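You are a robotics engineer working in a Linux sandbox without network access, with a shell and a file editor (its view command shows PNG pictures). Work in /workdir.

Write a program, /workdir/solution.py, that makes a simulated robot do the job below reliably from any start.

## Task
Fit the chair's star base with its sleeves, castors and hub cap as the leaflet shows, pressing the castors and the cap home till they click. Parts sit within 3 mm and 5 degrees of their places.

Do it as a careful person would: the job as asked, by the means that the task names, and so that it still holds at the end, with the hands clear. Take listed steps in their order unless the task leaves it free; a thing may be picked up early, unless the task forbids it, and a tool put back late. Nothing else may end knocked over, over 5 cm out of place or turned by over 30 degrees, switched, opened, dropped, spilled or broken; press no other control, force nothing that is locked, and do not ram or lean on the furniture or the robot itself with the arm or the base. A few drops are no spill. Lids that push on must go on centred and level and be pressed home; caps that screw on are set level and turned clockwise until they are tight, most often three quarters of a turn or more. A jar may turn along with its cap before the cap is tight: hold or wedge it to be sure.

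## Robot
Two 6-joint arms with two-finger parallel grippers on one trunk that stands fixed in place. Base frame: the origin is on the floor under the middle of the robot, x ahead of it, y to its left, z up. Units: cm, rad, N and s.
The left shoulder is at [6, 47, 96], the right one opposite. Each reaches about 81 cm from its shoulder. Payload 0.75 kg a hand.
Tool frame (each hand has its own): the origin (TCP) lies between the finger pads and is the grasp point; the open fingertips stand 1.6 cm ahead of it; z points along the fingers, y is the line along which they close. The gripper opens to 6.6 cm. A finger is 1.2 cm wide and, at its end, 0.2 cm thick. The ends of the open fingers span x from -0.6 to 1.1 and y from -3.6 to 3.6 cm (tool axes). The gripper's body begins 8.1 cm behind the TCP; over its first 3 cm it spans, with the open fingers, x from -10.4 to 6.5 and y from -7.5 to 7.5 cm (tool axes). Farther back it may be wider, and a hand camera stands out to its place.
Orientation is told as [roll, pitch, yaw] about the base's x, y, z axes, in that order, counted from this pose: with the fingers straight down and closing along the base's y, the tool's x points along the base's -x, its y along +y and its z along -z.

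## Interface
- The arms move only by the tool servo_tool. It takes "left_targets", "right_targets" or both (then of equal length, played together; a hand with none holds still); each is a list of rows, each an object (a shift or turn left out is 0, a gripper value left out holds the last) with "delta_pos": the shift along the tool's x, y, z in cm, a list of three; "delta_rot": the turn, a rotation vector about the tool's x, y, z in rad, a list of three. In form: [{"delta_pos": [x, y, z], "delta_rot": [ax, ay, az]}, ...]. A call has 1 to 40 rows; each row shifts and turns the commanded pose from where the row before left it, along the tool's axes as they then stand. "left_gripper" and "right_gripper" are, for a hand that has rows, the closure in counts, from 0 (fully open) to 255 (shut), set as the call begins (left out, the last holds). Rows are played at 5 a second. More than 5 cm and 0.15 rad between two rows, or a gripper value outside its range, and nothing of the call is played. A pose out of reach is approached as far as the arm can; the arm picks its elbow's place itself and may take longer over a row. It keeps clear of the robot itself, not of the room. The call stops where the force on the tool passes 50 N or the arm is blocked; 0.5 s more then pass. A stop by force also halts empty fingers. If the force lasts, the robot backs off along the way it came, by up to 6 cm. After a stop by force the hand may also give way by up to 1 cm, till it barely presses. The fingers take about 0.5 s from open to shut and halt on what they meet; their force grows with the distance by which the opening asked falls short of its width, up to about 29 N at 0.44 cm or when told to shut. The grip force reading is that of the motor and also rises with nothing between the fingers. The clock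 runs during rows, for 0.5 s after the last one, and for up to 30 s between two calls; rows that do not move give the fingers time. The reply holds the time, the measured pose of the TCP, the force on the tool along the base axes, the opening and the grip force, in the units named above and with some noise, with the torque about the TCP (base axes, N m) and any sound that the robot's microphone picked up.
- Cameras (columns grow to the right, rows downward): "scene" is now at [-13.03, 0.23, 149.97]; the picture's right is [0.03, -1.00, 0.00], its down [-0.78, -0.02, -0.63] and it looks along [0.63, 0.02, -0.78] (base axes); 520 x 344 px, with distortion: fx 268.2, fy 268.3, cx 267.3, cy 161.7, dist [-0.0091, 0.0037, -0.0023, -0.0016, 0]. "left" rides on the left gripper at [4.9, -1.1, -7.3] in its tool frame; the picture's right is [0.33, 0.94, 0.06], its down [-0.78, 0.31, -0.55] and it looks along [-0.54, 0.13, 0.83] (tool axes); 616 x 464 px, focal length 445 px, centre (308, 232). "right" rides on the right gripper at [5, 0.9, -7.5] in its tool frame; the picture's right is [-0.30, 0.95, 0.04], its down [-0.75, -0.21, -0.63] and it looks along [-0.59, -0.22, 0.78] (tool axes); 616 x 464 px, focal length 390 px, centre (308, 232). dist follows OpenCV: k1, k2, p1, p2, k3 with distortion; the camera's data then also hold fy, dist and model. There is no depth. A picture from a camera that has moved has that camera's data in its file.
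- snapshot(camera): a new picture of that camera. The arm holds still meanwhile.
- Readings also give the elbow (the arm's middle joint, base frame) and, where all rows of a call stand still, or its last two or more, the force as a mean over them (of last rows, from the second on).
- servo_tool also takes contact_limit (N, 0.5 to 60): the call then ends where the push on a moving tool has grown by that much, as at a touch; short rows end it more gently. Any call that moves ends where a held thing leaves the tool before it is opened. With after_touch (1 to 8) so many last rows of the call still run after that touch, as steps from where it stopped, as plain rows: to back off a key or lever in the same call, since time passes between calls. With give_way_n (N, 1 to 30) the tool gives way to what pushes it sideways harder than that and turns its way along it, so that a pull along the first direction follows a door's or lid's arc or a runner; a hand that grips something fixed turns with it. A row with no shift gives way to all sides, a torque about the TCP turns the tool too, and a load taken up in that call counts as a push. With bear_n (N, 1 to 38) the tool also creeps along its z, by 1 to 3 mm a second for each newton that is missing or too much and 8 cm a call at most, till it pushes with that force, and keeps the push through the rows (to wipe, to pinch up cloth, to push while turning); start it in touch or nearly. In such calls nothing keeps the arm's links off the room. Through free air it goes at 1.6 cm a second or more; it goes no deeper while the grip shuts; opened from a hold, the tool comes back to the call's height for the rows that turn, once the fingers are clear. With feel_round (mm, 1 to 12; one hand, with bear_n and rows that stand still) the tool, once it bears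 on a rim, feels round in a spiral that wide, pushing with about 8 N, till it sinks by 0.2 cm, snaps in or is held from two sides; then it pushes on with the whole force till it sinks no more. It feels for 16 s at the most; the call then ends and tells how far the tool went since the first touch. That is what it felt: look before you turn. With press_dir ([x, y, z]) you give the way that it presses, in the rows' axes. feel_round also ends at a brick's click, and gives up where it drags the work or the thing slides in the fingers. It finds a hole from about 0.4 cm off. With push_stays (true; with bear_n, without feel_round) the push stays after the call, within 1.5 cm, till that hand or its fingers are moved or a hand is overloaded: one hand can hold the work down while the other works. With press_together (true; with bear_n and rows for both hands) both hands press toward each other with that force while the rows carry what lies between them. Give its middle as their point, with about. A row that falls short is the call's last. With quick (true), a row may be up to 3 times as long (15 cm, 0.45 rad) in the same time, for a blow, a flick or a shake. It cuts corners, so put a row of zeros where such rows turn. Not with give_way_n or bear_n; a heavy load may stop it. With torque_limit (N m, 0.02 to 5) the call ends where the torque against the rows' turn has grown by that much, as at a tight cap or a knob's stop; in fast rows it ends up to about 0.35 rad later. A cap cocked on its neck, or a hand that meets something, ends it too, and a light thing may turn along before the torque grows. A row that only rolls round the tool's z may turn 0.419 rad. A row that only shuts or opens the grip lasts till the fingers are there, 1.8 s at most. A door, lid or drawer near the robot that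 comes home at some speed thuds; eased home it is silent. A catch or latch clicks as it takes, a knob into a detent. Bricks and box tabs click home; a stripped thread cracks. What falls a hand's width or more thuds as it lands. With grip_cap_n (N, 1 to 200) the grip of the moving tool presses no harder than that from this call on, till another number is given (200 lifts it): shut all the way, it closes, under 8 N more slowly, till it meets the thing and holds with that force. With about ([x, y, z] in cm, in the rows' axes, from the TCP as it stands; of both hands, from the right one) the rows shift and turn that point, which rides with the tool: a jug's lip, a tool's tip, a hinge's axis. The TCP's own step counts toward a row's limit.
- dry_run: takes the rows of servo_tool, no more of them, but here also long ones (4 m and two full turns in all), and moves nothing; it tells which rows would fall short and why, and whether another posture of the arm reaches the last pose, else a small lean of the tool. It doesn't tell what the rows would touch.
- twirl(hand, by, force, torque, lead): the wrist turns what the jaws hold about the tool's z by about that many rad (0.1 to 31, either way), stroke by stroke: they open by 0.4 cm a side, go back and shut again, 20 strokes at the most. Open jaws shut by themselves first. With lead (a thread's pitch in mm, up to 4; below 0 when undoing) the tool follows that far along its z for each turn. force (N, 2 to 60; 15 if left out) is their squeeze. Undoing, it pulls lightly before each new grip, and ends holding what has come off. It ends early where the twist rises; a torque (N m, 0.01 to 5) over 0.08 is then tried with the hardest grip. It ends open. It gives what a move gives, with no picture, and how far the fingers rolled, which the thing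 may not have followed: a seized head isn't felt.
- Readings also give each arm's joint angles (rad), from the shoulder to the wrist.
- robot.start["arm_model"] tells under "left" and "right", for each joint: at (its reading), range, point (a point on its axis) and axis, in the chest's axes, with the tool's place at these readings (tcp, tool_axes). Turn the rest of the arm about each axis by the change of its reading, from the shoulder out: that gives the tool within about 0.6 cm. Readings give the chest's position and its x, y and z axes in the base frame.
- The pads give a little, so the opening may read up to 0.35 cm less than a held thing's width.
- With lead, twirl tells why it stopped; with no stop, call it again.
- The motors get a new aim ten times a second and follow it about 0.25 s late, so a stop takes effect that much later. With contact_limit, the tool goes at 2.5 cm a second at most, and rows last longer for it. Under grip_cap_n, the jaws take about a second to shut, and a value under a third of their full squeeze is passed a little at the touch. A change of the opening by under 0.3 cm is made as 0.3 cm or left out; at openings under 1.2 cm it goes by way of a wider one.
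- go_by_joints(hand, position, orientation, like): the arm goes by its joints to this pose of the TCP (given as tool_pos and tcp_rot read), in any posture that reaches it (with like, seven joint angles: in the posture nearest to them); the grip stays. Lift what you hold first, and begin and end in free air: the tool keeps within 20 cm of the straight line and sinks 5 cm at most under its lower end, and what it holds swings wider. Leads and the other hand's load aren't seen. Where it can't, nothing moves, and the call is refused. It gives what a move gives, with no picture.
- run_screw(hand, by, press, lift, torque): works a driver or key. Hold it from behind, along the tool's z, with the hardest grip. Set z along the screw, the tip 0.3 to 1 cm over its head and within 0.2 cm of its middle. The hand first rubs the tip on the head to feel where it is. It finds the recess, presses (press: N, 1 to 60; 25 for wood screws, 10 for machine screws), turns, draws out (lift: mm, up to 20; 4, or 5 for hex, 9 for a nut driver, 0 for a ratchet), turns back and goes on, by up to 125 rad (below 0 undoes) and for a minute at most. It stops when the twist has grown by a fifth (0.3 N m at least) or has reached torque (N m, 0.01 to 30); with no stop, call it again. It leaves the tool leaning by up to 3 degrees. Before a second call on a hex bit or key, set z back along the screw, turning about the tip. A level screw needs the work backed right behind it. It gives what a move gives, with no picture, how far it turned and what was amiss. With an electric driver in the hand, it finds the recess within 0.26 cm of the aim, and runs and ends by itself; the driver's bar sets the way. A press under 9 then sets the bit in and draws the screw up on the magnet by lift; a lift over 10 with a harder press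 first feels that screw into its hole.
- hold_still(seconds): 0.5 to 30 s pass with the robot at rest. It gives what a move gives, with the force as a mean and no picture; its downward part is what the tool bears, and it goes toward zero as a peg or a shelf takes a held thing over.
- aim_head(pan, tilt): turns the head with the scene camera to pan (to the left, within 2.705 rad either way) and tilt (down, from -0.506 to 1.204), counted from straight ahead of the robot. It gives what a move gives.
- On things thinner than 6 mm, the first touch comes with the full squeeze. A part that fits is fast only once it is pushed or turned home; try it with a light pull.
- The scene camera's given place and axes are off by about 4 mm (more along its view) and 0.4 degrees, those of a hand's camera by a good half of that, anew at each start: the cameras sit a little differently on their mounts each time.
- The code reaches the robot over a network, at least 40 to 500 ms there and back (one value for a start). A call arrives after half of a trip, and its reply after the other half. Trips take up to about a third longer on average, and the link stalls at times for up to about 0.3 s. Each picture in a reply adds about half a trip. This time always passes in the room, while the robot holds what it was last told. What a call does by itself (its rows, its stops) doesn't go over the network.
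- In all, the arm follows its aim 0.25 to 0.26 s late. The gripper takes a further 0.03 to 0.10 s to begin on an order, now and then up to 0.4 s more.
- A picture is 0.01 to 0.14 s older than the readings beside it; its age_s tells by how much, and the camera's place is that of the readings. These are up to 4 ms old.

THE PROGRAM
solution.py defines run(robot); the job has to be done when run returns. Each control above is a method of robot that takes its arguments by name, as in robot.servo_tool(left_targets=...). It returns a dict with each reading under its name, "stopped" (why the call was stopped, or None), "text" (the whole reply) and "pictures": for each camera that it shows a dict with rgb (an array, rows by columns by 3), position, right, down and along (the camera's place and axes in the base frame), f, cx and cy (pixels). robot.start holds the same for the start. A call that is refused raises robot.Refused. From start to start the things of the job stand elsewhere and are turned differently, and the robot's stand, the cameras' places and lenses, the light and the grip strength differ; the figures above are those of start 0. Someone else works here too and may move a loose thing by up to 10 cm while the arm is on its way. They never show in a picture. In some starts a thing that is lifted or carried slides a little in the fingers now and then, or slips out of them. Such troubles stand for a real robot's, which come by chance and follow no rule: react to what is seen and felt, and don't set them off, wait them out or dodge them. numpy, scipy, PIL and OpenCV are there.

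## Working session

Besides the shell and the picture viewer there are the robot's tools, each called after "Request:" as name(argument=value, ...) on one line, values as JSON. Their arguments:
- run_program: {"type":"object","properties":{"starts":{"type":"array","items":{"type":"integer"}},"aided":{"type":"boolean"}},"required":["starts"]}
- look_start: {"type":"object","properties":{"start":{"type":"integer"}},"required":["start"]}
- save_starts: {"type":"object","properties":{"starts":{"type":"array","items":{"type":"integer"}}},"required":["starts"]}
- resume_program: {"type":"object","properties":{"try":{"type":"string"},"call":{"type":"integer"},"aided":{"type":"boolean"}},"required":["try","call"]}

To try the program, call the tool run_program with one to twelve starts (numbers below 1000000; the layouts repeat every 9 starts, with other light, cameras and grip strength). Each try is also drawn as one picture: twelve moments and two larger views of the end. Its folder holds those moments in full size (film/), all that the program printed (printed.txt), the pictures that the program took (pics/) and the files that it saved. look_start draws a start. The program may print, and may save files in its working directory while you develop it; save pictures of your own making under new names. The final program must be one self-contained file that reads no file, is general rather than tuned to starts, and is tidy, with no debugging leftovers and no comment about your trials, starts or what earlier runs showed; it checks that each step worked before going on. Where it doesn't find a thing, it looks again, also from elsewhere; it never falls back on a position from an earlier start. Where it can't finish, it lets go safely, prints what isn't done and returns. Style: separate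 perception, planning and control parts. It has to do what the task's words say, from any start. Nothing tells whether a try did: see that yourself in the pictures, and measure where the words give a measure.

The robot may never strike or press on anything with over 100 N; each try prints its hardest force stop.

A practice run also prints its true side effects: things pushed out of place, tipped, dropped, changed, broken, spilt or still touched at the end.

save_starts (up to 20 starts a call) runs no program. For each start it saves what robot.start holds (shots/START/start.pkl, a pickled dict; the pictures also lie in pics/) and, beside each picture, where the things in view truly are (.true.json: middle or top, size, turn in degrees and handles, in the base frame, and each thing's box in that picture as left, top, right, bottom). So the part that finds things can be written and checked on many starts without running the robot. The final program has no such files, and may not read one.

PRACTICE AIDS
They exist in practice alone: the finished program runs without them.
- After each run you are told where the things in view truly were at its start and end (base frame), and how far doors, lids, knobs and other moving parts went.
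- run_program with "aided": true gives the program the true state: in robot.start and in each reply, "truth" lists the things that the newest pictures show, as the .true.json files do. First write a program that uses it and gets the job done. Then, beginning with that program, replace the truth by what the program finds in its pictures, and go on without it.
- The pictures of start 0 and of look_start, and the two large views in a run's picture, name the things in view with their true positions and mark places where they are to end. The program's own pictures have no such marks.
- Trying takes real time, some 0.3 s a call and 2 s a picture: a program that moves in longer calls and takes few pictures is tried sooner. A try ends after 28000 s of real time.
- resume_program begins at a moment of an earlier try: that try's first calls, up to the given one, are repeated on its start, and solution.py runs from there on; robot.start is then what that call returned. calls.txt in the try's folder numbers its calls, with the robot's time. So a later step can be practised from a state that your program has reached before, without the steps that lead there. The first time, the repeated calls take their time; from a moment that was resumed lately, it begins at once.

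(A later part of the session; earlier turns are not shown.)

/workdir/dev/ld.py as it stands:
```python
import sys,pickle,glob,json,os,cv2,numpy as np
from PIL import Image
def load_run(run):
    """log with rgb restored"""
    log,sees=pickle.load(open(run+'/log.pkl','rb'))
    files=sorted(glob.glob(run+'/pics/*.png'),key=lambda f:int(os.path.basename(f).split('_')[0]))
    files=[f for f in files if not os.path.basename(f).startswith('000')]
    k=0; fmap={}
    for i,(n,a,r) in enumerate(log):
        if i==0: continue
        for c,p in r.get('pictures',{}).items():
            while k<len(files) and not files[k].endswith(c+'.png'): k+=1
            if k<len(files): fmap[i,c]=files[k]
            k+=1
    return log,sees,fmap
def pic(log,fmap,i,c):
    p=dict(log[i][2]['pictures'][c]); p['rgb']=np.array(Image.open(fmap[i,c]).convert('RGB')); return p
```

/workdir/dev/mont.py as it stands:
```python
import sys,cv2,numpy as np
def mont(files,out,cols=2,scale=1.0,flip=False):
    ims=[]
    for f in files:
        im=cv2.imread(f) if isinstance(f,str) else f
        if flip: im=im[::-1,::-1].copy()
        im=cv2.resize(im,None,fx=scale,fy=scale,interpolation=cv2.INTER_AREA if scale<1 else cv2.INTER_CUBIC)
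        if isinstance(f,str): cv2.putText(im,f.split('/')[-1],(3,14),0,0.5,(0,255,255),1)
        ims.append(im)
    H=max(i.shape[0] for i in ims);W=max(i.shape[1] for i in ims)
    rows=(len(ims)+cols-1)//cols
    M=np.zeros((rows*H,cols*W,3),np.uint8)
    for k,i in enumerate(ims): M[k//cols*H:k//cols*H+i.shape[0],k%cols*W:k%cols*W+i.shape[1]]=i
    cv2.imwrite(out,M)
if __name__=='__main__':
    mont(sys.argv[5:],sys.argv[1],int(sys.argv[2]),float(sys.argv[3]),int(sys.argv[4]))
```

```bash
cd /workdir && cat src/20_shapes.py src/60_control.py
```

```text
# ======================================================================================
# The shapes of the parts, at their nominal size
# ======================================================================================

# An edge's tone tells whether its inside is the paler side, the darker side or either.
PALE, DARK, EITHER = range(3)
TONE_MIXES = np.array([[0.0, 0.0, 1.0], [-0.8, -0.2, 0.0]], np.float32)


class Piece:
    """A convex solid, or a flat face seen from one side.  Its outline is looked for if it has a tone."""

    def __init__(self, corners, tone=None, facing=None):
        self.corners, self.tone, self.facing = np.array(corners, float), tone, facing
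        self.middle = (self.corners.min(0) + self.corners.max(0)) / 2
        self.radius = np.linalg.norm(self.corners - self.middle, axis=1).max()
        if facing is None:
            self.walls = np.unique(ConvexHull(self.corners).equations.round(5), axis=0)

    def placed(self, frame):
        facing = None if self.facing is None else frame[:3, :3] @ self.facing
        return Piece(moved(frame, self.corners), self.tone, facing)

    def distance(self, points):
        """About how far the nearest of some points is from this solid; below zero inside."""
        return (points @ self.walls[:, :3].T + self.walls[:, 3]).max(1).min()

    def hides(self, eye, points, margin):
        """Which points lie in or behind this solid, grown by a margin, as seen from the eye."""
        rays = points - eye
        hidden = np.linalg.norm(np.cross(unit(rays), self.middle - eye), axis=1) < self.radius + margin
        if hidden.any():
            room = margin - self.walls[:, :3] @ eye - self.walls[:, 3]
            rate = rays[hidden] @ self.walls[:, :3].T + 1e-12
            enter = np.where(rate < 0, room / rate, 0).max(1)
            leave = np.where(rate > 0, room / rate, 1).min(1)
            hidden[hidden] = enter < np.minimum(leave, 1)
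        return hidden


def circle(radius, height, count=48):
    angles = np.arange(count) * 2 * np.pi / count
    return np.c_[radius * np.cos(angles), radius * np.sin(angles), np.full(count, height)]


def lathed(profile, tone=None):
    """A solid about z through (radius, height) pairs."""
    return Piece(np.vstack([circle(*ring) for ring in profile]), tone)


def disc(radius, height, tone, side=1):
    return Piece(circle(radius, height), tone, np.array([0, 0, side], float))


def placed(shape, frame):
    return [piece.placed(frame) for piece in shape]


def solids(shape):
    return [piece for piece in shape if piece.facing is None]


# The base has its origin on the table under the hub and its first leg along x.
LEG_STEP = 2 * np.pi / 5
LEG_LENGTH, LEG_TOP, SOCKET_TOP, HUB_TOP, BEVEL = 24.0, 2.83, 3.99, 5.1, 0.21


def leg_half_width(radius):
    return 2.489 - 0.0462 * radius


def base_shape():
    edge = np.array([[r, side * leg_half_width(r), LEG_TOP] for r in np.linspace(3.2, 22.9, 11) for side in (1, -1)])
    socket = [lathed([(1.85, 0), (1.85, SOCKET_TOP)]), disc(1.85, SOCKET_TOP, PALE), disc(0.805, SOCKET_TOP, DARK)]
    leg = [Piece(edge, PALE, np.array([0, 0, 1.0])), Piece(np.vstack([edge, edge * [1, 1, 0]]))]
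    leg += placed(socket, shift(LEG_LENGTH))
    hub = [lathed([(4.116, 0), (4.116, HUB_TOP - 0.25)]), disc(4.116, HUB_TOP, PALE), disc(2.403, HUB_TOP, DARK)]
    return hub + [piece for i in range(5) for piece in placed(leg, turn(z=i * LEG_STEP))]


# A part has its origin on its axis, in the face that it rests on when it is home.
SLEEVE_TOP = 0.95
AXLE = np.array([1.5, 0.0, 3.43])


def sleeve_shape():
    return [lathed([(1.174, 0), (1.174, 0.755), (1.15, 0.78)], PALE), disc(0.553, 0.78, DARK),
            lathed([(0.7, -2.15), (0.8, -2.0), (0.8, 0.1)], PALE)]


def castor_shape(wheel_tones=(EITHER, DARK), stem_tone=None):
    rim, face = wheel_tones
    wheel = [lathed([(2.443, 0.917), (2.443, 2.02), (2.112, 2.197)], rim), disc(1.746, 2.215, face)]
    profile = [(1.476, 4.82), (3.36, 4.12), (3.4, 2.2), (1.5, 1.0), (-0.9, 1.0), (-0.9, 3.15)]
    housing = [(x, y, z) for x, z in profile for y in (-0.573, 0.573)]
    body = [Piece(housing), Piece(housing[:4], rim, np.array([0.35, 0, 0.94])),
            lathed([(1.0, 0.137), (1.0, 2.2)], DARK), lathed([(1.05, 1.8), (1.05, 2.3)]),
            lathed([(0.35, -2.3), (0.55, -2.05), (0.55, 0.2)], stem_tone)]
    return body + [piece for side in (1, -1) for piece in placed(wheel, pose(AXLE) @ turn(side * np.pi / 2))]


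# The castor with only its collar, or its collar and stem, looked for.
COLLAR, COLLAR_AND_STEM = castor_shape((None, None)), castor_shape((None, None), EITHER)


def cap_shape():
    return [lathed([(2.817, 0), (2.817, 0.97), (2.547, 1.245), (1.2, 1.418)], EITHER), disc(2.817, 0.97, EITHER),
            lathed([(2.225, -0.773), (2.368, -0.63), (2.368, 0.1)])]


# The sleeves stand ready on a rack with pegs, the castors in a block.
RACK_TOP, BLOCK_TOP = 1.18, 3.0


def board_shape(length, width, height):
    corners = np.array(list(product((-length / 2, length / 2), (-width / 2, width / 2), (0, height))))
    return [Piece(corners), Piece(corners[1::2], EITHER, np.array([0, 0, 1.0]))]


def rack_shape():
    peg = lathed([(0.42, 0), (0.42, RACK_TOP + 1.2)])
    return board_shape(27.2, 5.84, RACK_TOP) + [peg.placed(shift(5.44 * i)) for i in range(-2, 3)]


def all_round(rests, count, arc=2 * np.pi):
    return [turn(z=i * arc / count) @ rest for rest in rests for i in range(count)]


def laid(shape, turns):
    """The poses in which a shape, turned in these ways, rests on the ground."""
    return [shift(z=-min(moved(way, piece.corners)[:, 2].min() for piece in shape)) @ way for way in turns]


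Grip = namedtuple("Grip", "frame width cost")  # the pads close on the frame's origin, along its y


@dataclass(frozen=True, eq=False)
class Kind:
    name: str
    count: int
    shape: list
    radius: float
    rests: list                 # the poses in which it stands ready, from the table's top
    falls: list = ()            # the poses in which it may end up on the table, or on its holder
    holder_top: float = 0.0
    middle: tuple = (0, 0, 0)
    foot: float = 0.0           # how deep it goes into its seat
    grips: list = ()
    crown: tuple = (0, 0, 0)    # where a fingertip can bear on it from above
    tilt: float = 0.1           # the hand's tilt at which its camera sees enough of it
    clicks: bool = False


QUARTER = np.pi / 2
BASE = Kind("base", 1, base_shape(), 25.9, all_round([pose()], 28, LEG_STEP))
RACK = Kind("rack", 1, rack_shape(), 13.9, all_round([pose()], 60, np.pi))
BLOCK = Kind("block", 1, board_shape(26.0, 16.4, BLOCK_TOP), 15.4, all_round([pose()], 60, np.pi))
SLEEVE = Kind(
    "sleeve", 5, sleeve_shape(), 1.2, [shift(z=2.15 + RACK_TOP)],
    falls=laid(sleeve_shape(), [pose()] + all_round([turn(y=1.39)], 24)), holder_top=RACK_TOP,
    middle=(0, 0, 0.4), foot=2.15, crown=(0, 0.8, SLEEVE_TOP),
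    grips=[Grip(frame, 2.3, 0.0) for frame in all_round([shift(z=0.45)], 24)]
    + [Grip(shift(z=-0.6) @ turn(way), 3.1, 0.4) for way in (QUARTER, -QUARTER)])
CASTOR = Kind(
    "castor", 5, castor_shape(), 3.0, all_round([shift(z=BLOCK_TOP) @ turn(y=0.07)], 24),
    falls=laid(castor_shape(), all_round([turn(y=0.95), turn(z=0.26) @ turn(y=-1.62)], 12)
               + all_round([turn(QUARTER), turn(-QUARTER)], 6)), holder_top=BLOCK_TOP,
    middle=AXLE, foot=2.3, crown=(1.1, 1.4, 5.85), tilt=0.3, clicks=True,
    grips=[Grip(shift(0.8, 0, 3.2) @ way, 4.5, 0.0) for way in all_round([pose()], 2)]
    + [Grip(pose(AXLE) @ turn(z=way) @ shift(-1.2), 4.9, 1.0) for way in (QUARTER, -QUARTER)])
CAP = Kind(
    "cap", 1, cap_shape(), 2.85, [shift(z=0.773)],
    middle=(0, 0, 0.5), foot=0.773, crown=(0, 0.6, 1.42), clicks=True,
    grips=[Grip(frame, 5.6, 0.0) for frame in all_round([shift(z=0.65)], 24)])
LEG_GRIP, LEG_WIDTH = (21.2, 0, 1.3), 3.0  # where the fingertips hold a leg, just behind its socket

# Points midway between the fingers, in the tool's frame: at their ends, and where they hold a part.
FINGERTIP = np.array([0.5, 0.0, 1.6])
PAD = np.array([0.5, 0.0, 1.15])
FINGER_CORNER = np.array([1.0, 0.0, 1.6])  # their lowest point when the hand tilts forward


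def fingers_shape(gap):
    """Both fingers, in the tool's frame."""
    finger = np.array([[0.03, -0.13, 1.32], [1.11, -0.12, 1.33], [-2.23, 0.49, -5.0], [2.25, 2.81, -5.0],
                       [0.95, 0.1, 1.34], [-2.0, 2.8, -5.0], [2.0, 0.5, -5.0]])
    return [Piece((finger + [0, gap / 2, 0]) * [1, side, 1], DARK) for side in (1, -1)]


# ======================================================================================
# Control: moving the soft arms to true poses
# ======================================================================================

STIFFNESS = np.array([43.0, 265.0, 227.0, 10.0, 37.0, 10.4])  # of the joints, in N m / rad
# How far each joint sags from its aim, and how far it trails it: outright, and for each m of overhang.
SAG = np.array([[0, 2.2, 7.5, 0, 0, 0], [0, 50.0, 0, 0, 0, 0]]) * 1e-3
DEAD_BAND = np.array([[2.8, 6.0, 7.3, 2.5, 3.6, 3.5], [0, 31.0, 0, 0, 0, 0]]) * 1e-3
TRIM_RATE = np.array([0.04, 0.35, 0.15, 0.04, 0.1, 0.04])


def read_pose(reply, side):
    return pose(reply[side + "_tool_pos"], Rotation.from_euler("xyz", reply[side + "_tcp_rot"]).as_matrix()) @ DOWN


def closure(gap):
    """The gripper's count for an opening."""
    return int(np.clip(round(255 * (1 - gap / OPEN_GAP)), 0, 255))


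class Arm:
    """One arm's readings and the pose that its motors aim at."""

    def __init__(self, side, start):
        self.side = side
        self.linkage = Linkage(start["arm_model"][side], start["chest position"])
        self.aim, self.aim_known = read_pose(start, side), False
        self.way, self.push = np.zeros(6), 0.0  # each joint's sense of motion, from -1 to 1; the downward force
        self.trims = np.zeros((2, 6))           # learnt leads for joints that go backward and forward
        self.read(start)

    def read(self, reply):
        self.q = self.linkage.solve(read_pose(reply, self.side))
        self.gap = reply[self.side + "_finger_gap"]
        self.force = np.array(reply.get(self.side + "_mean force", reply[self.side + "_wrist_force"]), float)

    def lead(self, q):
        """What must be added to the joints' aim against their sag and friction."""
        load = np.array([1, self.linkage.overhang(q)])
        trim = self.trims.mean(0) + self.way * (self.trims[1] - self.trims[0]) / 2
        return self.way * (load @ DEAD_BAND) - load @ SAG + trim

    def learn(self, goal):
        """Trim the leads by what a move through free air has missed."""
        self.trims += [self.way < -0.95, self.way > 0.95] * TRIM_RATE * np.clip(goal - self.q, -0.01, 0.01)

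    def aims_for(self, course, push=0.0):
        """The aims that take the joints through a list of angles, while the downward push grows to a force."""
        aims, last = [], self.q
        for q, force in zip(course, np.linspace(self.push, push, len(course) + 1)[1:]):
            self.way = np.clip(0.7 * self.way + (q - last) / 0.004, -1, 1)
            aims.append(self.linkage.forward(q + self.lead(q) + force * self.linkage.levers(q, FINGERTIP) / STIFFNESS))
            last = q
        self.push = push
        return aims


class Rig:
    """The robot, commanded in true poses."""

    def __init__(self, robot):
        self.robot = robot
        self.arms = {side: Arm(side, robot.start) for side in SIDES}
        self.world = World(robot.start, {side: arm.linkage for side, arm in self.arms.items()})
        self.planner, self.clicks = Planner(self.world), 0

    def joints(self):
        return {side: arm.q for side, arm in self.arms.items()}

    def tool(self, side):
        return self.world.tool(side, self.arms[side].q)

    def readings_for(self, side, tool):
        """The joint readings at which the tool truly has a pose."""
        q = self.arms[side].linkage.solve(tool)
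        return q - self.world.joint_errors(side, q)

    def call(self, control, **arguments):
        try:
            reply = getattr(self.robot, control)(**arguments)
        except self.robot.Refused as refusal:
            raise Trouble(f"{control} was refused: {refusal}") from None
        for side, arm in self.arms.items():
            before = arm.q
            arm.read(reply)
            self.world.note_motion(side, arm.q - before)
        self.clicks += any(sound in str(reply.get("heard")) for sound in ("snap", "click"))
        return reply

    def look(self, camera):
        picture = self.robot.snapshot(camera=camera)["pictures"][camera]
        if camera in SIDES:
            arm = self.arms[camera]
            arm.q = arm.linkage.solve(camera_pose(picture) @ inverse(self.world.mounts[camera]))
        return View(camera, picture, self.joints(), {side: arm.gap for side, arm in self.arms.items()})

    def play(self, aims, rest=2, gap=None, **options):
        """Send lists of aims, of equal length, for one or both hands; then rest for some rows."""
        courses = {side: [self.arms[side].aim] + course for side, course in aims.items()}
        steps = np.array([[step_between(*pair) for pair in zip(course, course[1:])] for course in courses.values()])
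        rows = {side: [] for side in aims}
        for column in steps.swapaxes(0, 1):
            parts = int(1 + max(np.linalg.norm(column[:, :3], axis=1).max() / 4.8, np.linalg.norm(column[:, 3:], axis=1).max() / 0.145))
            for side, step in zip(aims, column):
                for i in range(parts):
                    part = step_between(nudge(step * i / parts), nudge(step * (i + 1) / parts))
                    rows[side].append({"delta_pos": part[:3].tolist(), "delta_rot": part[3:].tolist()})
        for side, course in courses.items():
            rows[side] += [{}] * rest
            self.arms[side].aim = course[-1]
            if gap is not None:
                options[side + "_gripper"] = closure(gap)
        for first in range(0, max(map(len, rows.values())), 40):
            reply = self.call("servo_tool", **options, **{side + "_targets": rows[side][first:first + 40] for side in rows})
            if reply["stopped"] or "out of reach" in reply["text"]:
                for arm in self.arms.values():
                    arm.aim, arm.aim_known, arm.push = arm.linkage.forward(arm.q + arm.lead(arm.q)), False, 0.0
                break
        return reply

    def follow(self, paths, push=0.0, **options):
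        """Take one or both tools through lists of true poses."""
        courses = {side: [self.readings_for(side, tool) for tool in path] for side, path in paths.items()}
        reply = self.play({side: self.arms[side].aims_for(courses[side], push) for side in paths}, **options)
        for side, course in courses.items():
            if len(paths) == 1 and not push and self.arms[side].aim_known:
                self.arms[side].learn(course[-1])
        return reply

    def glide(self, side, goal, stride=0.7, **options):
        """Go straight to a pose, or from far away by way of the air above it."""
        if not self.arms[side].aim_known:
            self.lift(side, 2)
        if apart(self.tool(side)[:, 3], goal[:, 3]) > 16 or twist(self.tool(side), goal) > 0.7:
            self.travel(side, self.planner.within_reach(side, shift(z=2) @ goal))
        self.follow({side: line(self.tool(side), goal, stride)}, **options)

    def ease_off(self, side, tool):
        """Stop pushing at a pose, without pulling."""
        arm, q = self.arms[side], self.readings_for(side, tool)
        arm.way, arm.push = np.zeros(6), 0.0
        self.play({side: line(arm.aim, arm.linkage.forward(q + arm.lead(q)), 1.0)})

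    def lift(self, side, height, **options):
        tool = self.tool(side)
        self.follow({side: line(tool, self.planner.within_reach(side, shift(z=height) @ tool), 0.7)}, **options)
        self.renew_aim(side)

    def travel(self, side, goal, **options):
        self.renew_aim(side)
        for _ in range(2):
            self.follow({side: self.planner.route(side, self.tool(side), goal)}, **options)
            if self.arms[side].aim_known:
                return
            self.lift(side, 3)
        raise Trouble(f"the {side} arm's way is blocked")

    def park(self, side):
        self.travel(side, self.planner.parking(side))

    def grip(self, side, gap, **options):
        return self.play({side: []}, gap=gap, **options)

    def renew_aim(self, side):
        """After a stop the motors' aim is not known: set it outright.  The hand must be in free air."""
        arm = self.arms[side]
        if not arm.aim_known:
            arm.way = np.zeros(6)
            aim = arm.linkage.forward(arm.q + arm.lead(arm.q))
            self.call("go_by_joints", hand=side, position=aim[:3, 3].tolist(), like=arm.linkage.as_read(arm.q),
                      orientation=Rotation.from_matrix((aim @ DOWN)[:3, :3]).as_euler("xyz").tolist())
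            arm.aim, arm.aim_known = aim, True
```

```bash
cd /workdir && cat src/10_geometry.py src/30_vision.py
```

```text
"""Fit a chair's star base with its five sleeves, five castors and hub cap.

The parts go on in the leaflet's order.  Both hands turn the base on the table to bring
each leg within reach.  Lengths are in cm, angles in rad; a pose is a 4 x 4 matrix.
"""
from collections import namedtuple
from copy import copy
from dataclasses import dataclass
from functools import lru_cache
from itertools import product

import cv2
import numpy as np
from scipy.spatial import ConvexHull
from scipy.spatial.transform import Rotation

SIDES = ("left", "right")
OPEN_GAP = 6.6


class Trouble(Exception):
    """A step did not work."""


# ======================================================================================
# Geometry
# ======================================================================================

DOWN = np.diag([-1.0, 1.0, -1.0, 1.0])  # the tool with its fingers straight down


def pose(position=(0, 0, 0), rotation=None):
    result = np.eye(4)
    result[:3, 3] = position
    if rotation is not None:
        result[:3, :3] = rotation
    return result


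def shift(x=0.0, y=0.0, z=0.0):
    return pose((x, y, z))


def turn(x=0.0, y=0.0, z=0.0):
    """The pose that turns by a rotation vector."""
    return pose(rotation=cv2.Rodrigues(np.array([x, y, z], float))[0])


def nudge(step):
    """The pose of a shift and a rotation vector, given as six numbers."""
    return pose(step[:3], cv2.Rodrigues(np.array(step[3:], float))[0])


def hand_pose(position, yaw=0.0, tilt=0.0):
    """A tool that faces along yaw, its fingers tilted forward from straight down."""
    return pose(position) @ turn(z=yaw) @ turn(y=-tilt) @ DOWN


def scaled(frame, factor):
    return pose(frame[:3, 3] * factor, frame[:3, :3])


def inverse(frame):
    return pose(-frame[:3, 3] @ frame[:3, :3], frame[:3, :3].T)


def step_between(first, second):
    """The shift and rotation vector, in the axes of first, that lead to second."""
    change = inverse(first) @ second
    return np.r_[change[:3, 3], Rotation.from_matrix(change[:3, :3]).as_rotvec()]


def moved(frame, points):
    return np.asarray(points, float) @ frame[:3, :3].T + frame[:3, 3]


def unit(vectors):
    return vectors / np.maximum(np.linalg.norm(vectors, axis=-1, keepdims=True), 1e-9)


def wrapped(angle):
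    return (angle + np.pi) % (2 * np.pi) - np.pi


def heading(vector):
    return np.arctan2(vector[1], vector[0])


def apart(first, second):
    """The distance between two points as seen from above."""
    return np.hypot(first[0] - second[0], first[1] - second[1])


def lean(frame):
    """The angle between a pose's z and the vertical."""
    return np.arccos(np.clip(frame[2, 2], -1, 1))


def twist(first, second):
    """The angle by which two poses are turned against each other."""
    return np.arccos(np.clip((np.sum(first[:3, :3] * second[:3, :3]) - 1) / 2, -1, 1))


def line(first, second, stride=3.0, swing=0.12):
    """Evenly spaced poses that lead from first (left out) to second."""
    step = step_between(first, second)
    count = int(np.ceil(max(np.linalg.norm(step[:3]) / stride, np.linalg.norm(step[3:]) / swing, 1)))
    return [first @ nudge(step * (i + 1) / count) for i in range(count)]


class Linkage:
    """Kinematics of one arm: waist, shoulder, elbow, forearm roll, wrist pitch, wrist roll."""

    JOINTS = [0, 1, 3, 4, 5, 6]
    NEUTRAL_AXES = np.eye(3)[[2, 1, 1, 2, 1, 2]]

    def __init__(self, model, chest):
        points, axes = np.array(model["point"]), np.array(model["axis"])
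        back, neutral, self.signs = np.eye(4), [], np.ones(6)
        for i, j in enumerate(self.JOINTS):
            neutral.append(moved(back, points[j]))
            self.signs[i] = np.sign(back[:3, :3] @ axes[j] @ self.NEUTRAL_AXES[i])
            back = back @ pose(points[j]) @ turn(*(-model["at"][j] * axes[j])) @ pose(-points[j])
        self.shoulder = np.round(chest, 1) + points[1]
        self.upper = (neutral[2] - neutral[1]) * [1, 0, 1]
        self.fore = np.linalg.norm(points[5] - points[3])
        self.hand = np.linalg.norm(model["tcp"] - points[5])
        self.limits = np.sort(np.array(model["range"])[self.JOINTS] * self.signs[:, None], axis=1)

    def frames(self, q):
        """The frames at the six joints and at the tool."""
        links = (self.shoulder, (0, 0, 0), self.upper, (0, 0, self.fore), (0, 0, 0), (0, 0, 0))
        chain, frame = [], np.eye(4)
        for link, axis, angle in zip(links, self.NEUTRAL_AXES, q):
            frame = frame @ pose(link, cv2.Rodrigues(axis * angle)[0])
            chain.append(frame)
        return chain + [frame @ shift(z=self.hand)]

    def forward(self, q):
        return self.frames(q)[-1]

    def levers(self, q, point):
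        """The joints' torques (N m) for each newton that a point of the tool pushes down with."""
        *joints, tool = self.frames(q)
        return np.array([np.cross(moved(tool, point) - frame[:3, 3], frame[:3, :3] @ axis)[2] / 100
                         for frame, axis in zip(joints, self.NEUTRAL_AXES)])

    def wrist(self, tool):
        """From the shoulder to the wrist."""
        return tool[:3, 3] - self.hand * tool[:3, 2] - self.shoulder

    def solve(self, tool):
        """The joint angles, elbow up, that put the tool at a pose."""
        wrist, upper = self.wrist(tool), np.linalg.norm(self.upper)
        crank = np.arctan2(self.upper[0], self.upper[2])
        bend = np.arccos(np.clip((wrist @ wrist - upper**2 - self.fore**2) / (2 * upper * self.fore), -1, 1))
        rise = np.arctan2(self.fore * np.sin(bend), upper + self.fore * np.cos(bend))
        waist, elbow = heading(wrist), bend + crank
        shoulder = np.arctan2(np.hypot(*wrist[:2]), wrist[2]) - rise - crank
        rest = (turn(z=waist) @ turn(y=shoulder + elbow)).T @ tool
        return np.array([waist, shoulder, elbow, heading(rest[:, 2]), lean(rest),
                         np.arctan2(rest[2, 1], -rest[2, 0])])

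    def overhang(self, q):
        """How far, in m, the wrist stands out from the shoulder; the arm sags with it."""
        return (self.upper[0] * np.cos(q[1]) + self.upper[2] * np.sin(q[1])
                + self.fore * np.sin(q[1] + q[2])) / 100

    def as_read(self, q):
        """Joint angles in the form that the robot uses."""
        return np.insert(q * self.signs, 2, 0.0).tolist()


# ======================================================================================
# Perception: matching shapes to the edges in a picture
# ======================================================================================

Outline = namedtuple("Outline", "points pixels normals tones")
Match = namedtuple("Match", "step information support count")


def camera_pose(picture):
    axes = np.array([picture["right"], picture["down"], picture["along"]]).T
    return pose(picture["position"], Rotation.from_matrix(axes).as_matrix())


class View:
    """A picture with its lens, and the arms' joint angles and finger gaps when it was taken."""

    def __init__(self, camera, picture, joints, gaps):
        self.camera, self.joints, self.gaps, self.told = camera, joints, gaps, camera_pose(picture)
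        self.focal = np.array([picture["f"], picture.get("fy", picture["f"])])
        self.centre = np.array([picture["cx"], picture["cy"]]) - 0.5
        self.distortion = picture.get("dist")
        self.rgb = cv2.GaussianBlur(np.asarray(picture["rgb"], np.float32), (0, 0), 0.8)
        self.size = np.array(self.rgb.shape[1::-1])
        self.clear = np.zeros(self.rgb.shape[:2], np.uint8)
        self.clear[3:-3, 3:-3] = 1
        self._slopes = {}

    def project(self, points):
        """The pixels of points in the camera's frame."""
        flat = points[..., :2] / np.maximum(points[..., 2:], 0.2)
        if self.distortion is not None:
            k1, k2, p1, p2, k3 = self.distortion
            square = np.minimum((flat**2).sum(-1, keepdims=True), 4.0)
            radial = 1 + square * (k1 + square * (k2 + square * k3))
            flat = flat * (radial + 2 * (flat @ [p2, p1])[..., None]) + square * [p2, p1]
        return flat * self.focal + self.centre

    def cells(self, pixels):
        cell = np.clip(np.rint(pixels), 0, self.size - 1).astype(int)
        return cell[..., 1], cell[..., 0]

    def shows(self, pixels):
        return self.clear[self.cells(pixels)] > 0

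    def without(self, shape, frame):
        """This view less the part of it that a shape covers."""
        view = copy(self)
        view.clear, view._slopes = self.clear.copy(), {}
        for piece in shape:
            hull = cv2.convexHull(np.rint(self.project(moved(frame, piece.corners))).astype(np.int32))
            cv2.fillConvexPoly(view.clear, hull, 0)
            cv2.polylines(view.clear, [hull], True, 0, 12)
        return view

    def slopes(self, blur):
        """For each tone the outward normal of the edge at each pixel, with faint and strong edges made more alike."""
        if blur not in self._slopes:
            down, right = np.gradient(cv2.GaussianBlur(self.rgb, (0, 0), blur), axis=(0, 1))
            fall = -(right + 1j * down)
            tones = np.dstack([fall @ TONE_MIXES.T, np.sqrt((fall**2).sum(-1))])
            tones *= self.clear[..., None] / (np.abs(tones) + 7.0 / blur)
            tones[..., EITHER] *= tones[..., EITHER] / (np.abs(tones[..., EITHER]) + 1e-6)
            self._slopes[blur] = tones
        return self._slopes[blur]

    def edges_near(self, outline, reach):
        """Along each normal: how far off the best edge lies, and its strength."""
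        offsets = np.arange(-reach - 1, reach + 1.01, 0.5)
        sideways = outline.normals[:, ::-1] * [1, -1]
        spots = outline.pixels[:, None] + offsets[:, None] * outline.normals[:, None]
        profile = np.mean([cv2.remap(self.rgb, np.float32(spots + aside * sideways[:, None]), None, cv2.INTER_LINEAR,
                                     borderMode=cv2.BORDER_REPLICATE) for aside in (-1.2, 0.0, 1.2)], axis=0)
        fall = profile[:, :-2] - profile[:, 2:]
        fall = np.dstack([fall @ TONE_MIXES.T, 0.8 * np.linalg.norm(fall, axis=-1)])[np.arange(len(fall)), :, outline.tones]
        before, here, after, offsets = fall[:, :-2], fall[:, 1:-1], fall[:, 2:], offsets[2:-2]
        peaks = np.where((here >= before) & (here >= after), np.maximum(here, 0), 0)
        best = np.arange(len(peaks)), (np.sqrt(peaks) * np.exp(-0.5 * (offsets / reach)**2)).argmax(1)
        bend = np.minimum(before[best] - 2 * here[best] + after[best], -1e-6)
        return offsets[best[1]] + np.clip(0.25 * (before[best] - after[best]) / bend, -0.25, 0.25), peaks[best]


def piece_outline(view, piece, frame, spacing):
    """Points round a piece's silhouette (in its own frame) and their outward normals in the picture."""
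    corners = piece.corners[moved(frame, piece.corners)[:, 2] > 1.0]
    if len(corners) < 3:
        return np.zeros((0, 3)), np.zeros((0, 2))
    seen = moved(frame, corners)
    pixels = view.project(seen)
    start = cv2.convexHull(pixels.astype(np.float32), returnPoints=False)[:, 0]
    end = np.roll(start, -1)
    sides = pixels[end] - pixels[start]
    marks = np.r_[0, np.cumsum(np.linalg.norm(sides, axis=1))]
    count = int(np.clip(marks[-1] / spacing, 10, 600))
    along = np.interp((np.arange(count) + 0.5) * marks[-1] / count, marks, np.arange(len(marks)))
    side = np.minimum(along.astype(int), len(start) - 1)
    near, far = (1 + side - along) / seen[start[side], 2], (along - side) / seen[end[side], 2]
    share = (far / (near + far))[:, None]
    normals = unit(sides[side][:, ::-1] * [1, -1])
    normals *= np.sign(((pixels[start[side]] - pixels[start].mean(0)) * normals).sum(1))[:, None]
    return corners[start[side]] * (1 - share) + corners[end[side]] * share, normals


def whole_outline(view, shape, frame, spacing=5.0):
    """The edges that a shape at a pose (camera frame) turns to the camera."""
    eye = inverse(frame)[:3, 3]
    pieces = [piece for piece in shape if piece.tone is not None
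              and (piece.facing is None or piece.facing @ unit(eye - piece.middle) > 0.12)]
    traced = [piece_outline(view, piece, frame, spacing) for piece in pieces]
    points = np.vstack([np.zeros((0, 3))] + [trace[0] for trace in traced])
    normals = np.vstack([np.zeros((0, 2))] + [trace[1] for trace in traced])
    tones = np.array([piece.tone for piece, trace in zip(pieces, traced) for _ in trace[0]], int)
    keep = np.ones(len(points), bool)
    for piece in solids(shape):
        keep[keep] = ~piece.hides(eye, points[keep], -0.02)
    return Outline(points[keep], view.project(moved(frame, points[keep])), normals[keep], tones[keep])


def outline_of(view, shape, frame, screens=(), spacing=5.0):
    """The edges that a picture would show of a shape.  Screens are (shape, pose) that may hide it."""
    outline = whole_outline(view, shape, frame, spacing)
    keep = view.shows(outline.pixels)
    for other, other_frame in screens:
        back = inverse(other_frame)
        theirs = moved(back @ frame, outline.points)
        for piece in solids(other):
            keep[keep] = ~piece.hides(back[:3, 3], theirs[keep], 0.08)
    return Outline(*(field[keep] for field in outline))


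def likeness(view, outline, trials, blur):
    """How well an outline meets the picture's edges, for many trial places (camera frame) of its points."""
    normals = outline.normals @ [1, -1j]
    rows, columns = view.cells(view.project(trials))
    return (view.slopes(blur)[rows, columns, outline.tones] @ normals**(1 + (outline.tones == EITHER))).real / len(normals)


def thinned(outline, count):
    return Outline(*(field[::len(outline.points) // count + 1] for field in outline))


def rough_step(view, outline, frame, doubt):
    """Search the poses that the doubt (a covariance) allows, from coarse to fine."""
    chance = np.random.default_rng(0)
    outline, spread = thinned(outline, 160), np.linalg.cholesky(doubt)
    coarsest = float(np.clip(np.rint(np.ptp(outline.pixels, axis=0).max() / 50), 1, 4))
    best = np.zeros((1, 6))
    for width, count, blur in ((1.3, 4000, coarsest), (0.4, 1500, coarsest), (0.2, 1000, min(coarsest, 2.0)),
                               (0.08, 800, min(coarsest, 2.0))):
        draws = best[chance.integers(len(best), size=count)] + width * chance.normal(size=(count, 6)) @ spread.T
        draws = np.vstack([best, draws])
        oddness = (np.linalg.solve(spread, draws.T)**2).sum(0)
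        trials = outline.points @ Rotation.from_rotvec(-draws[:, 3:]).as_matrix() + draws[:, None, :3]
        best = draws[np.argsort(0.002 * oddness - likeness(view, outline, moved(frame, trials), blur))[:12]]
    return best[0]


def match(view, shape, frame, doubt, screens=()):
    """Fit a shape to the picture's edges, starting from a pose (camera frame) with a covariance."""
    nothing = Match(np.zeros(6), np.zeros((6, 6)), 0.0, 0)
    outline = outline_of(view, shape, frame, screens)
    if len(outline.points) < 12:
        return nothing
    step = rough_step(view, outline, frame, doubt)
    prior = np.linalg.inv(doubt)
    spacing = float(np.clip(len(outline.points) / 60, 2.5, 6))
    for reach in (6.0, 4.0, 3.0, 2.0, 2.0):
        here = frame @ nudge(step)
        outline = outline_of(view, shape, here, screens, spacing)
        if len(outline.points) < 12:
            return nothing
        offsets, strength = view.edges_near(outline, reach)
        rates = np.array([((view.project(moved(frame @ nudge(step + probe), outline.points)) - outline.pixels)
                           * outline.normals).sum(1) / 1e-4 for probe in 1e-4 * np.eye(6)]).T
        change = np.zeros(6)
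        for _ in range(5):
            misses = offsets - rates @ change
            weights = np.clip(strength - 1.0, 0, 3) / 3 / (1 + (misses * 4 / reach)**2) * (2 / reach)**2
            swelling = rates.T @ weights  # blur may move all edges outward alike
            information = rates.T @ (rates * weights[:, None]) - np.outer(swelling, swelling) / (weights.sum() + 25)
            pull = rates.T @ (weights * offsets) - swelling * (weights @ offsets) / (weights.sum() + 25)
            change = np.linalg.solve(information + prior, pull - prior @ step)
        step = step + change
    met = (np.abs(offsets - rates @ change) < 1.3) & (strength > 1.5)
    return Match(step, information, met.mean(), len(met))


def likely_poses(view, kind, rests, ground, radius):
    """Places on the ground (a pose in the camera's frame) where a kind may be, each with a few poses; best first."""
    tile = float(np.clip(3 * kind.radius, 9, 2 * radius))
    ticks = tile * np.arange(-np.rint(radius / tile), np.rint(radius / tile) + 1)
    found = []
    for x, y in product(ticks, ticks):
        corners = moved(ground @ shift(x, y, rests[0][2, 3]), circle(0.45 * tile, 0, 6))
        if np.hypot(x, y) > radius + tile / 2 or not view.shows(view.project(corners)).any():
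            continue
        pixel = max(corners[:, 2].mean(), 12) / view.focal[0]
        blur = float(np.clip(np.rint(kind.radius / pixel / 12), 2, 3))
        offsets = np.arange(-tile / 2, tile / 2, blur * pixel)
        grid = np.dstack(np.meshgrid(offsets, offsets, 0)).reshape(-1, 3)
        for rest in rests:
            frame = ground @ shift(x, y) @ rest
            outline = thinned(whole_outline(view, kind.shape, frame), 80)
            if len(outline.points) < 12:
                continue
            scores = likeness(view, outline, moved(frame, outline.points) + (grid @ ground[:3, :3].T)[:, None], blur)
            tops = cv2.dilate(scores.reshape(len(offsets), -1), np.ones((9, 9))).ravel()
            found += [(scores[i], pose(grid[i] + [x, y, 0]) @ rest) for i in np.flatnonzero(scores >= np.maximum(tops, 0.2))]
    places = []
    for _, frame in sorted(found, key=lambda entry: -entry[0])[:1500]:
        middle = moved(frame, kind.middle)
        place = next((poses for poses in places if apart(middle, moved(poses[0], kind.middle)) < 1.5 * kind.radius), None)
        if place is None:
            places.append([frame])
        elif len(place) < 3 and all(twist(frame, other) > 0.3 for other in place):
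            place.append(frame)
    return places
```

```bash
cd /workdir && cat dev/t.sh; cat dev/trace.py | head -150; grep -v ' NO ' runs/021_start118/trace.txt | grep -E 'COLLAR|PRINT|!!' | cut -c1-200
```

```text
awk -v a=$2 -v b=$3 '{n=substr($1,2)+0} n>=a&&n<=b' /workdir/runs/$1/trace.txt | cut -c1-${W:-200}

# ---- tracing
def wrap(cls,name,after=None,before=None):
    f=getattr(cls,name)
    def g(s,*a,**k):
        if before: before(s,*a,**k)
        t=time.process_time(); r=f(s,*a,**k); CPU[name]=CPU.get(name,0)+time.process_time()-t
        if after: after(s,r,*a,**k)
        return r
    setattr(cls,name,g)
CPU={}
NAMES={'sleeve':'castor sleeve','castor':'twin castor','cap':'hub cap','base':'star base'}
def _see(w,ok,th,view,*a):
    s=SPY.sees[-1]; s['kind']=th.kind.name; s['ok']=ok; W=w.where(th,view.joints); ex=''
    s['carrier']='hand' if th.carrier in SIDES else 'table' if th.carrier is None else 'base'
    if th.carrier is not None: L=w.local(th); ex=f'local {L[:3,3]} up {np.degrees(np.arcsin(L[:2,2]))}'
    if th.carrier is None and lean(W)>.2: ex=f'up {W[:3,2]}'
    if ok or s['support']>.55 or not DISC: say('   see',th.kind.name,s['carrier'],view.camera,'ok' if ok else 'NO',round(s['support'],2),s['count'],'step',s['step'][:3],np.degrees(s['step'][3:]).round(1),'at',W[:3,3],'yaw %.1f'%np.degrees(heading(W[:,0])),ex)
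wrap(World,'see',_see)
DISC=[]
wrap(Scout,'glance',lambda *a: DISC.clear(),lambda s,*a: (DISC.append(1),say('GLANCE',a[0],[k.name for k in a[1]],np.array(a[2]),*a[3:])))
wrap(World,'see_fingers',lambda w,r,v: say('   fingers',round(SPY.sees[-1]['support'],2),w.belief['mount',v.camera][:3]))
def _call(rig,r,control,**k):
    e=extra(r)
    if r['stopped'] or e: say('  !!',control,r['stopped'] or '',*e)
wrap(Rig,'call',_call)
def _follow(rig,r,paths,push=0.0,**k):
    for s,p in paths.items():
        a=rig.arms[s]; SPY.moves.append(np.r_[len(SPY.log)-1,s=='left',len(paths),push,a.linkage.overhang(a.q),a.way,a.linkage.solve(a.aim)-a.q,rig.readings_for(s,p[-1])-a.q,a.q])
        T=rig.tool(s); g=p[-1]; say('  ',s,len(p),'to',g[:3,3].round(1),'err',T[:3,3]-g[:3,3],'rot %.1f'%np.degrees(np.linalg.norm(step_between(g,T)[3:])),f'push {push}' if push else '','F',rig.arms[s].force.round(0),'gap',rig.arms[s].gap)
wrap(Rig,'follow',_follow)
def _grasp(p,g,side,part,ap):
    W=p.world.where(part); txt=''
    if g.hold is not None:
        T=W@g.hold; txt='hold tilt %.0f hand lean %.0f facing %.0f width %.1f'%(np.degrees(np.pi-lean(g.hold)),np.degrees(np.arcsin(-T[2,0])),np.degrees(wrapped(heading(T[:,1])-np.pi/2)),g.width)
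        txt+=' seat yaw %.0f'%np.degrees(g.yaw) if g.stopover is None else f' STOPOVER {g.stopover[:3,3]} up {g.stopover[:3,2]}'
    say('GRASP',part.kind.name,p.world.middle(part),'up',W[:3,2],'cost %.2f'%g.cost,txt)
wrap(Planner,'grasp',_grasp)
def _collar0(w,c,v): w._was=w.local(c)
def _collar(w,r,c,v):
    if twist(w._was,w.local(c))>0.01: say('COLLAR turned by %.0f'%np.degrees(twist(w._was,w.local(c))),'up',w.local(c)[:3,2])
wrap(World,'find_collar',_collar,_collar0)
wrap(Planner,'working_pose',lambda p,f: say('WORKING',f[:3,3],np.degrees(heading(f[:,0])),'hub',p.world.middle(p.world.base),'size',p.world.size,[(t.kind.name,p.world.middle(t).round(1).tolist()) for t in p.world.things]))
wrap(Planner,'turning_hold',lambda p,h,side,*a: say('HOLD',side,'tilt %.0f'%np.degrees(np.pi-lean(h))))
wrap(Fitter,'height_over',lambda f,h,part,seat: say('HEIGHT %.2f'%h,seat.name,'tip',(moved(f.world.where(part,f.rig.joints()),[0,0,-part.kind.foot*f.world.size])-f.planner.seat_point(seat))[:2]))
wrap(Fitter,'make_sure',lambda f,r,side,part,seat,*a: say('HOME',seat.name,f.world.local(part)[:3,3]-f.world.sized(seat.point),'lean %.1f'%np.degrees(lean(f.world.local(part)))))
wrap(Fitter,'turn_base',None,lambda f,*a: say('TURN',*a))
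wrap(Fitter,'drag_base',lambda f,r,legs,goal: say('MISS',f.world.local(f.world.base)[:2,3]-goal[:2,3],'%.1f'%np.degrees(step_between(goal,f.world.local(f.world.base))[5])))
wrap(World,'sightings'); wrap(Rig,'look')
KINDS={k.name:k for k in (BASE,SLEEVE,CASTOR,CAP,RACK,BLOCK)}
class _P(pickle.Pickler):
    def persistent_id(s,o):
        if isinstance(o,Kind): return 'kind '+o.name
        if isinstance(o,Spy): return 'robot'
        if isinstance(o,type) and globals().get(o.__name__) is o and o.__module__==__name__: return 'class '+o.__name__
class _U(pickle.Unpickler):
    def persistent_load(s,i): return SPY if i=='robot' else KINDS[i[5:]] if i.startswith('kind') else globals()[i[6:]]
def checkpoint(f,*a):
    try:
        with open(f'ck_{len(SPY.log)-1}.pkl','wb') as h: _P(h).dump((f,a))
    except Exception as e: print('no checkpoint',e)
def restore(path): return _U(open(path,'rb')).load()
wrap(Fitter,'fit',None,checkpoint); wrap(Fitter,'turn_base',None,checkpoint); wrap(Fitter,'insert',None,checkpoint)
_run=run
def run(robot):
    spied(robot,_run); say('cpu',{k:round(v) for k,v in CPU.items() if v>2})
[227 470s]   !! servo_tool  heard: snap
[273 561s]   !! servo_tool  heard: snap
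[318 651s]   !! servo_tool  heard: snap
[350 720s] PRINT castor of leg 2: the part is not where it was; trying again
[359 750s] PRINT castor of leg 2: the part is not where it was; trying again
[380 801s]   !! servo_tool  heard: snap
[387 812s] COLLAR turned by 3 up [ 0.12 -0.01  0.99]
[408 850s]   !! servo_tool  heard: snap
[452 941s]   !! servo_tool  heard: snap
[460 959s] PRINT All parts are fitted.
```

```bash
cd /workdir && bash dev/t.sh 021_start118 344 362 | cut -c1-220
```

```text
[344 712s]    right 11 to [ 44.5 -36.1  84.3] err [0.14 0.16 0.16] rot 0.3  F [-5. -1. -0.] gap 6.6
[345 712s]    see castor table right ok 0.75 307 step [-0.07  0.12  0.19] [ 0.1 -0.  -2.9] at [ 43.1  -35.96  76.73] yaw 2.0 
[346 714s]    right 5 to [ 44.4 -36.1  81.2] err [-0.02  0.04  0.16] rot 0.2  F [ 1. -0.  3.] gap 6.6
[347 714s]    see castor table right NO 0.6 298 step [-0.   -0.01  0.02] [-0.2  0.1  0. ] at [ 43.1  -35.96  76.73] yaw 2.0 
[348 717s]    right 5 to [ 44.4 -36.   84.3] err [ 0.11  0.11 -0.04] rot 0.3  F [-0. -0. -3.] gap 6.6
[348 717s] GLANCE right ['castor'] [ 44.92 -36.01  80.12] 0.0 True
[349 720s]    right 10 to [ 29.1 -36.1  94.9] err [ 0.05 -0.05  0.01] rot 0.6  F [ 4.  2. -0.] gap 6.6
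[350 720s]    see base table right ok 0.94 119 step [ 0.18 -0.02 -0.1 ] [ 0.  -0.1  0. ] at [52.04  1.55 73.61] yaw 178.3 
[350 720s]    see castor table right ok 0.84 146 step [-0.   -0.01 -0.  ] [ 0.1  0.1 -0.2] at [ 53.22 -35.95  76.57] yaw 2.8 
[350 720s]    see block table right ok 1.0 253 step [ 0.15 -0.06  0.08] [-0.1  0.1 -0.2] at [ 42.62 -40.85  73.61] yaw 0.2 
[350 720s]    see castor table right ok 0.88 193 step [0.01 0.16 0.02] [1.5 0.5 2.7] at [ 42.88 -35.97  76.72] yaw 2.7 
[350 720s]    see castor table right ok 0.87 193 step [ 0. -0. -0.] [-0. -0. -0.] at [ 42.88 -35.97  76.71] yaw 2.7 
[350 720s] PRINT castor of leg 2: the part is not where it was; trying again
[350 720s] GRASP castor [ 44.69 -35.99  80.11] up [ 0.08 -0.03  1.  ] cost 0.09 hold tilt 17 hand lean 13 facing 3 width 4.5 seat yaw 34
[350 720s] GRASP castor [ 44.69 -35.99  80.11] up [ 0.08 -0.03  1.  ] cost 0.09 hold tilt 17 hand lean 13 facing 3 width 4.5 seat yaw 34
[351 737s]    right 7 to [ 37.2 -34.6  85.3] err [ 0.05  0.06 -0.06] rot 0.1  F [1. 0. 2.] gap 6.6
[352 737s]    see castor table right ok 0.81 293 step [ 0.2  -0.13 -0.09] [-0.1  0.5  0.1] at [ 43.08 -36.07  76.61] yaw 2.7 
[352 737s] GRASP castor [ 44.92 -36.09  79.99] up [ 0.09 -0.02  1.  ] cost 0.09 hold tilt 17 hand lean 12 facing 3 width 4.5 seat yaw 34
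[353 742s]    right 11 to [ 44.4 -36.1  84.3] err [0.09 0.11 0.1 ] rot 0.3  F [-4. -1.  0.] gap 6.6
[354 742s]    see castor table right ok 0.85 302 step [-0.05  0.16  0.16] [ 0.4 -0.4 -1. ] at [ 43.   -35.95  76.72] yaw 1.7 
[355 744s]    right 5 to [ 44.3 -36.   81.2] err [0.18 0.05 0.01] rot 0.4  F [ 1. -0.  2.] gap 6.6
[356 744s]    see castor table right NO 0.56 302 step [ 0.03 -0.03  0.  ] [-0.3  0.1 -0.1] at [ 43.   -35.95  76.72] yaw 1.7 
[357 747s]    right 5 to [ 44.5 -36.   84.2] err [0.09 0.13 0.05] rot 0.3  F [-0. -0. -3.] gap 6.6
[357 747s] GLANCE right ['castor'] [ 44.82 -36.    80.1 ] 0.0 True
[358 750s]    right 10 to [ 29.  -36.1  94.9] err [0.35 0.05 0.21] rot 0.2  F [ 4.  2. -1.] gap 6.6
[359 750s]    see base table right ok 0.96 114 step [ 0.1   0.01 -0.07] [ 0.  -0.1  0. ] at [51.96  1.5  73.59] yaw 178.3 
[359 750s]    see castor table right ok 0.83 146 step [ 0.    0.   -0.01] [ 0.2  0.1 -0.1] at [ 53.18 -35.98  76.5 ] yaw 2.7 
[359 750s]    see block table right ok 1.0 251 step [0.03 0.   0.04] [ 0.1  0.1 -0. ] at [ 42.65 -40.85  73.59] yaw 0.1 
[359 750s]    see castor table right ok 0.89 196 step [-0.06  0.13 -0.02] [1.3 0.  2.4] at [ 42.92 -36.    76.66] yaw 2.4 
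[359 750s]    see castor table right ok 0.89 196 step [-0.  0.  0.] [ 0. -0.  0.] at [ 42.92 -36.    76.67] yaw 2.4 
[359 750s] PRINT castor of leg 2: the part is not where it was; trying again
[359 750s] GRASP castor [ 44.7  -36.01  80.08] up [ 0.07 -0.02  1.  ] cost 0.09 hold tilt 17 hand lean 13 facing 2 width 4.5 seat yaw 34
[359 750s] GRASP castor [ 44.7  -36.01  80.08] up [ 0.07 -0.02  1.  ] cost 0.09 hold tilt 17 hand lean 13 facing 2 width 4.5 seat yaw 34
[360 768s]    right 7 to [ 37.2 -34.6  85.2] err [0.14 0.08 0.19] rot 0.2  F [1. 0. 2.] gap 6.6
[361 768s]    see castor table right ok 0.91 297 step [ 0.07 -0.07 -0.03] [-0.5  0.4 -1. ] at [ 42.99 -36.04  76.63] yaw 1.5 
[361 768s] GRASP castor [ 44.79 -36.06  80.03] up [ 0.08 -0.02  1.  ] cost 0.08 hold tilt 17 hand lean 13 facing 1 width 4.5 seat yaw 34
[362 772s]    right 11 to [ 44.3 -36.1  84.4] err [ 0.11  0.19 -0.17] rot 0.3  F [-4. -1.  0.] gap 6.6
```

```bash
cd /workdir && cat dev/sh.py | head -40; python3 dev/sh.py '021_start118' 2 1 345 347 354 356; for r in 020_start119 020_start120 021_start118 021_start122 021_start105; do echo $r; grep 'see castor table' runs/$r/trace.txt | awk '$9>250{printf "%s ", $8}'; echo; done
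```

```text
"""sh.py run cols scale calls... : montage of the pictures of these calls, with matched outlines"""
import sys; sys.path.insert(0,'/workdir/dev')
from ld import *
from mont import mont
run=glob.glob('/workdir/runs/'+sys.argv[1])[0]; log,sees,fmap=load_run(run); ims=[]; want=[]
for a in sys.argv[4:]:
    if '-' in a: want+=list(range(int(a.split('-')[0]),int(a.split('-')[1])+1))
    else: want.append(int(a))
for i in want:
    for (j,c),f in fmap.items():
        if j!=i: continue
        im=cv2.imread(f); im=(255*(im/255.)**.8).astype(np.uint8); txt=f'{i} {c}'
        for s in sees:
            if s['call']==i and not os.environ.get('RAW'):
                txt+=' %.2f'%s['support']
                for p in s['pixels']: cv2.circle(im,tuple(np.rint(p).astype(int).tolist()),1,(0,255,0) if s['support']>.6 else (0,0,255),-1)
        if c!='scene': im=im[::-1,::-1].copy()
        cv2.putText(im,txt,(4,20),0,.7,(0,255,255),2); ims.append(im)
mont(ims,'/workdir/tmp/m1.png',int(sys.argv[2]),float(sys.argv[3]))
020_start119
0.89 0.92 0.92 0.93 0.86 0.88 0.91 0.89 0.91 0.92 0.93 
020_start120
0.87 0.86 0.93 0.82 0.86 0.86 0.93 0.89 0.93 0.94 0.92 
021_start118
0.91 0.92 0.79 0.88 0.96 0.88 0.89 0.9 0.94 0.77 0.92 0.78 0.75 0.6 0.81 0.85 0.56 0.91 0.88 0.86 0.94 0.9 0.95 
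021_start122
0.91 0.92 0.72 0.61 0.66 0.58 0.94 0.86 0.8 0.92 0.78 0.81 0.79 0.64 0.62 0.43 0.79 0.78 0.77 0.75 0.81 0.74 
021_start105
0.95 0.94 0.89 0.94 0.91 0.88 0.94 0.93 0.9 0.92 0.86 0.89 0.91 0.86 0.89 
```

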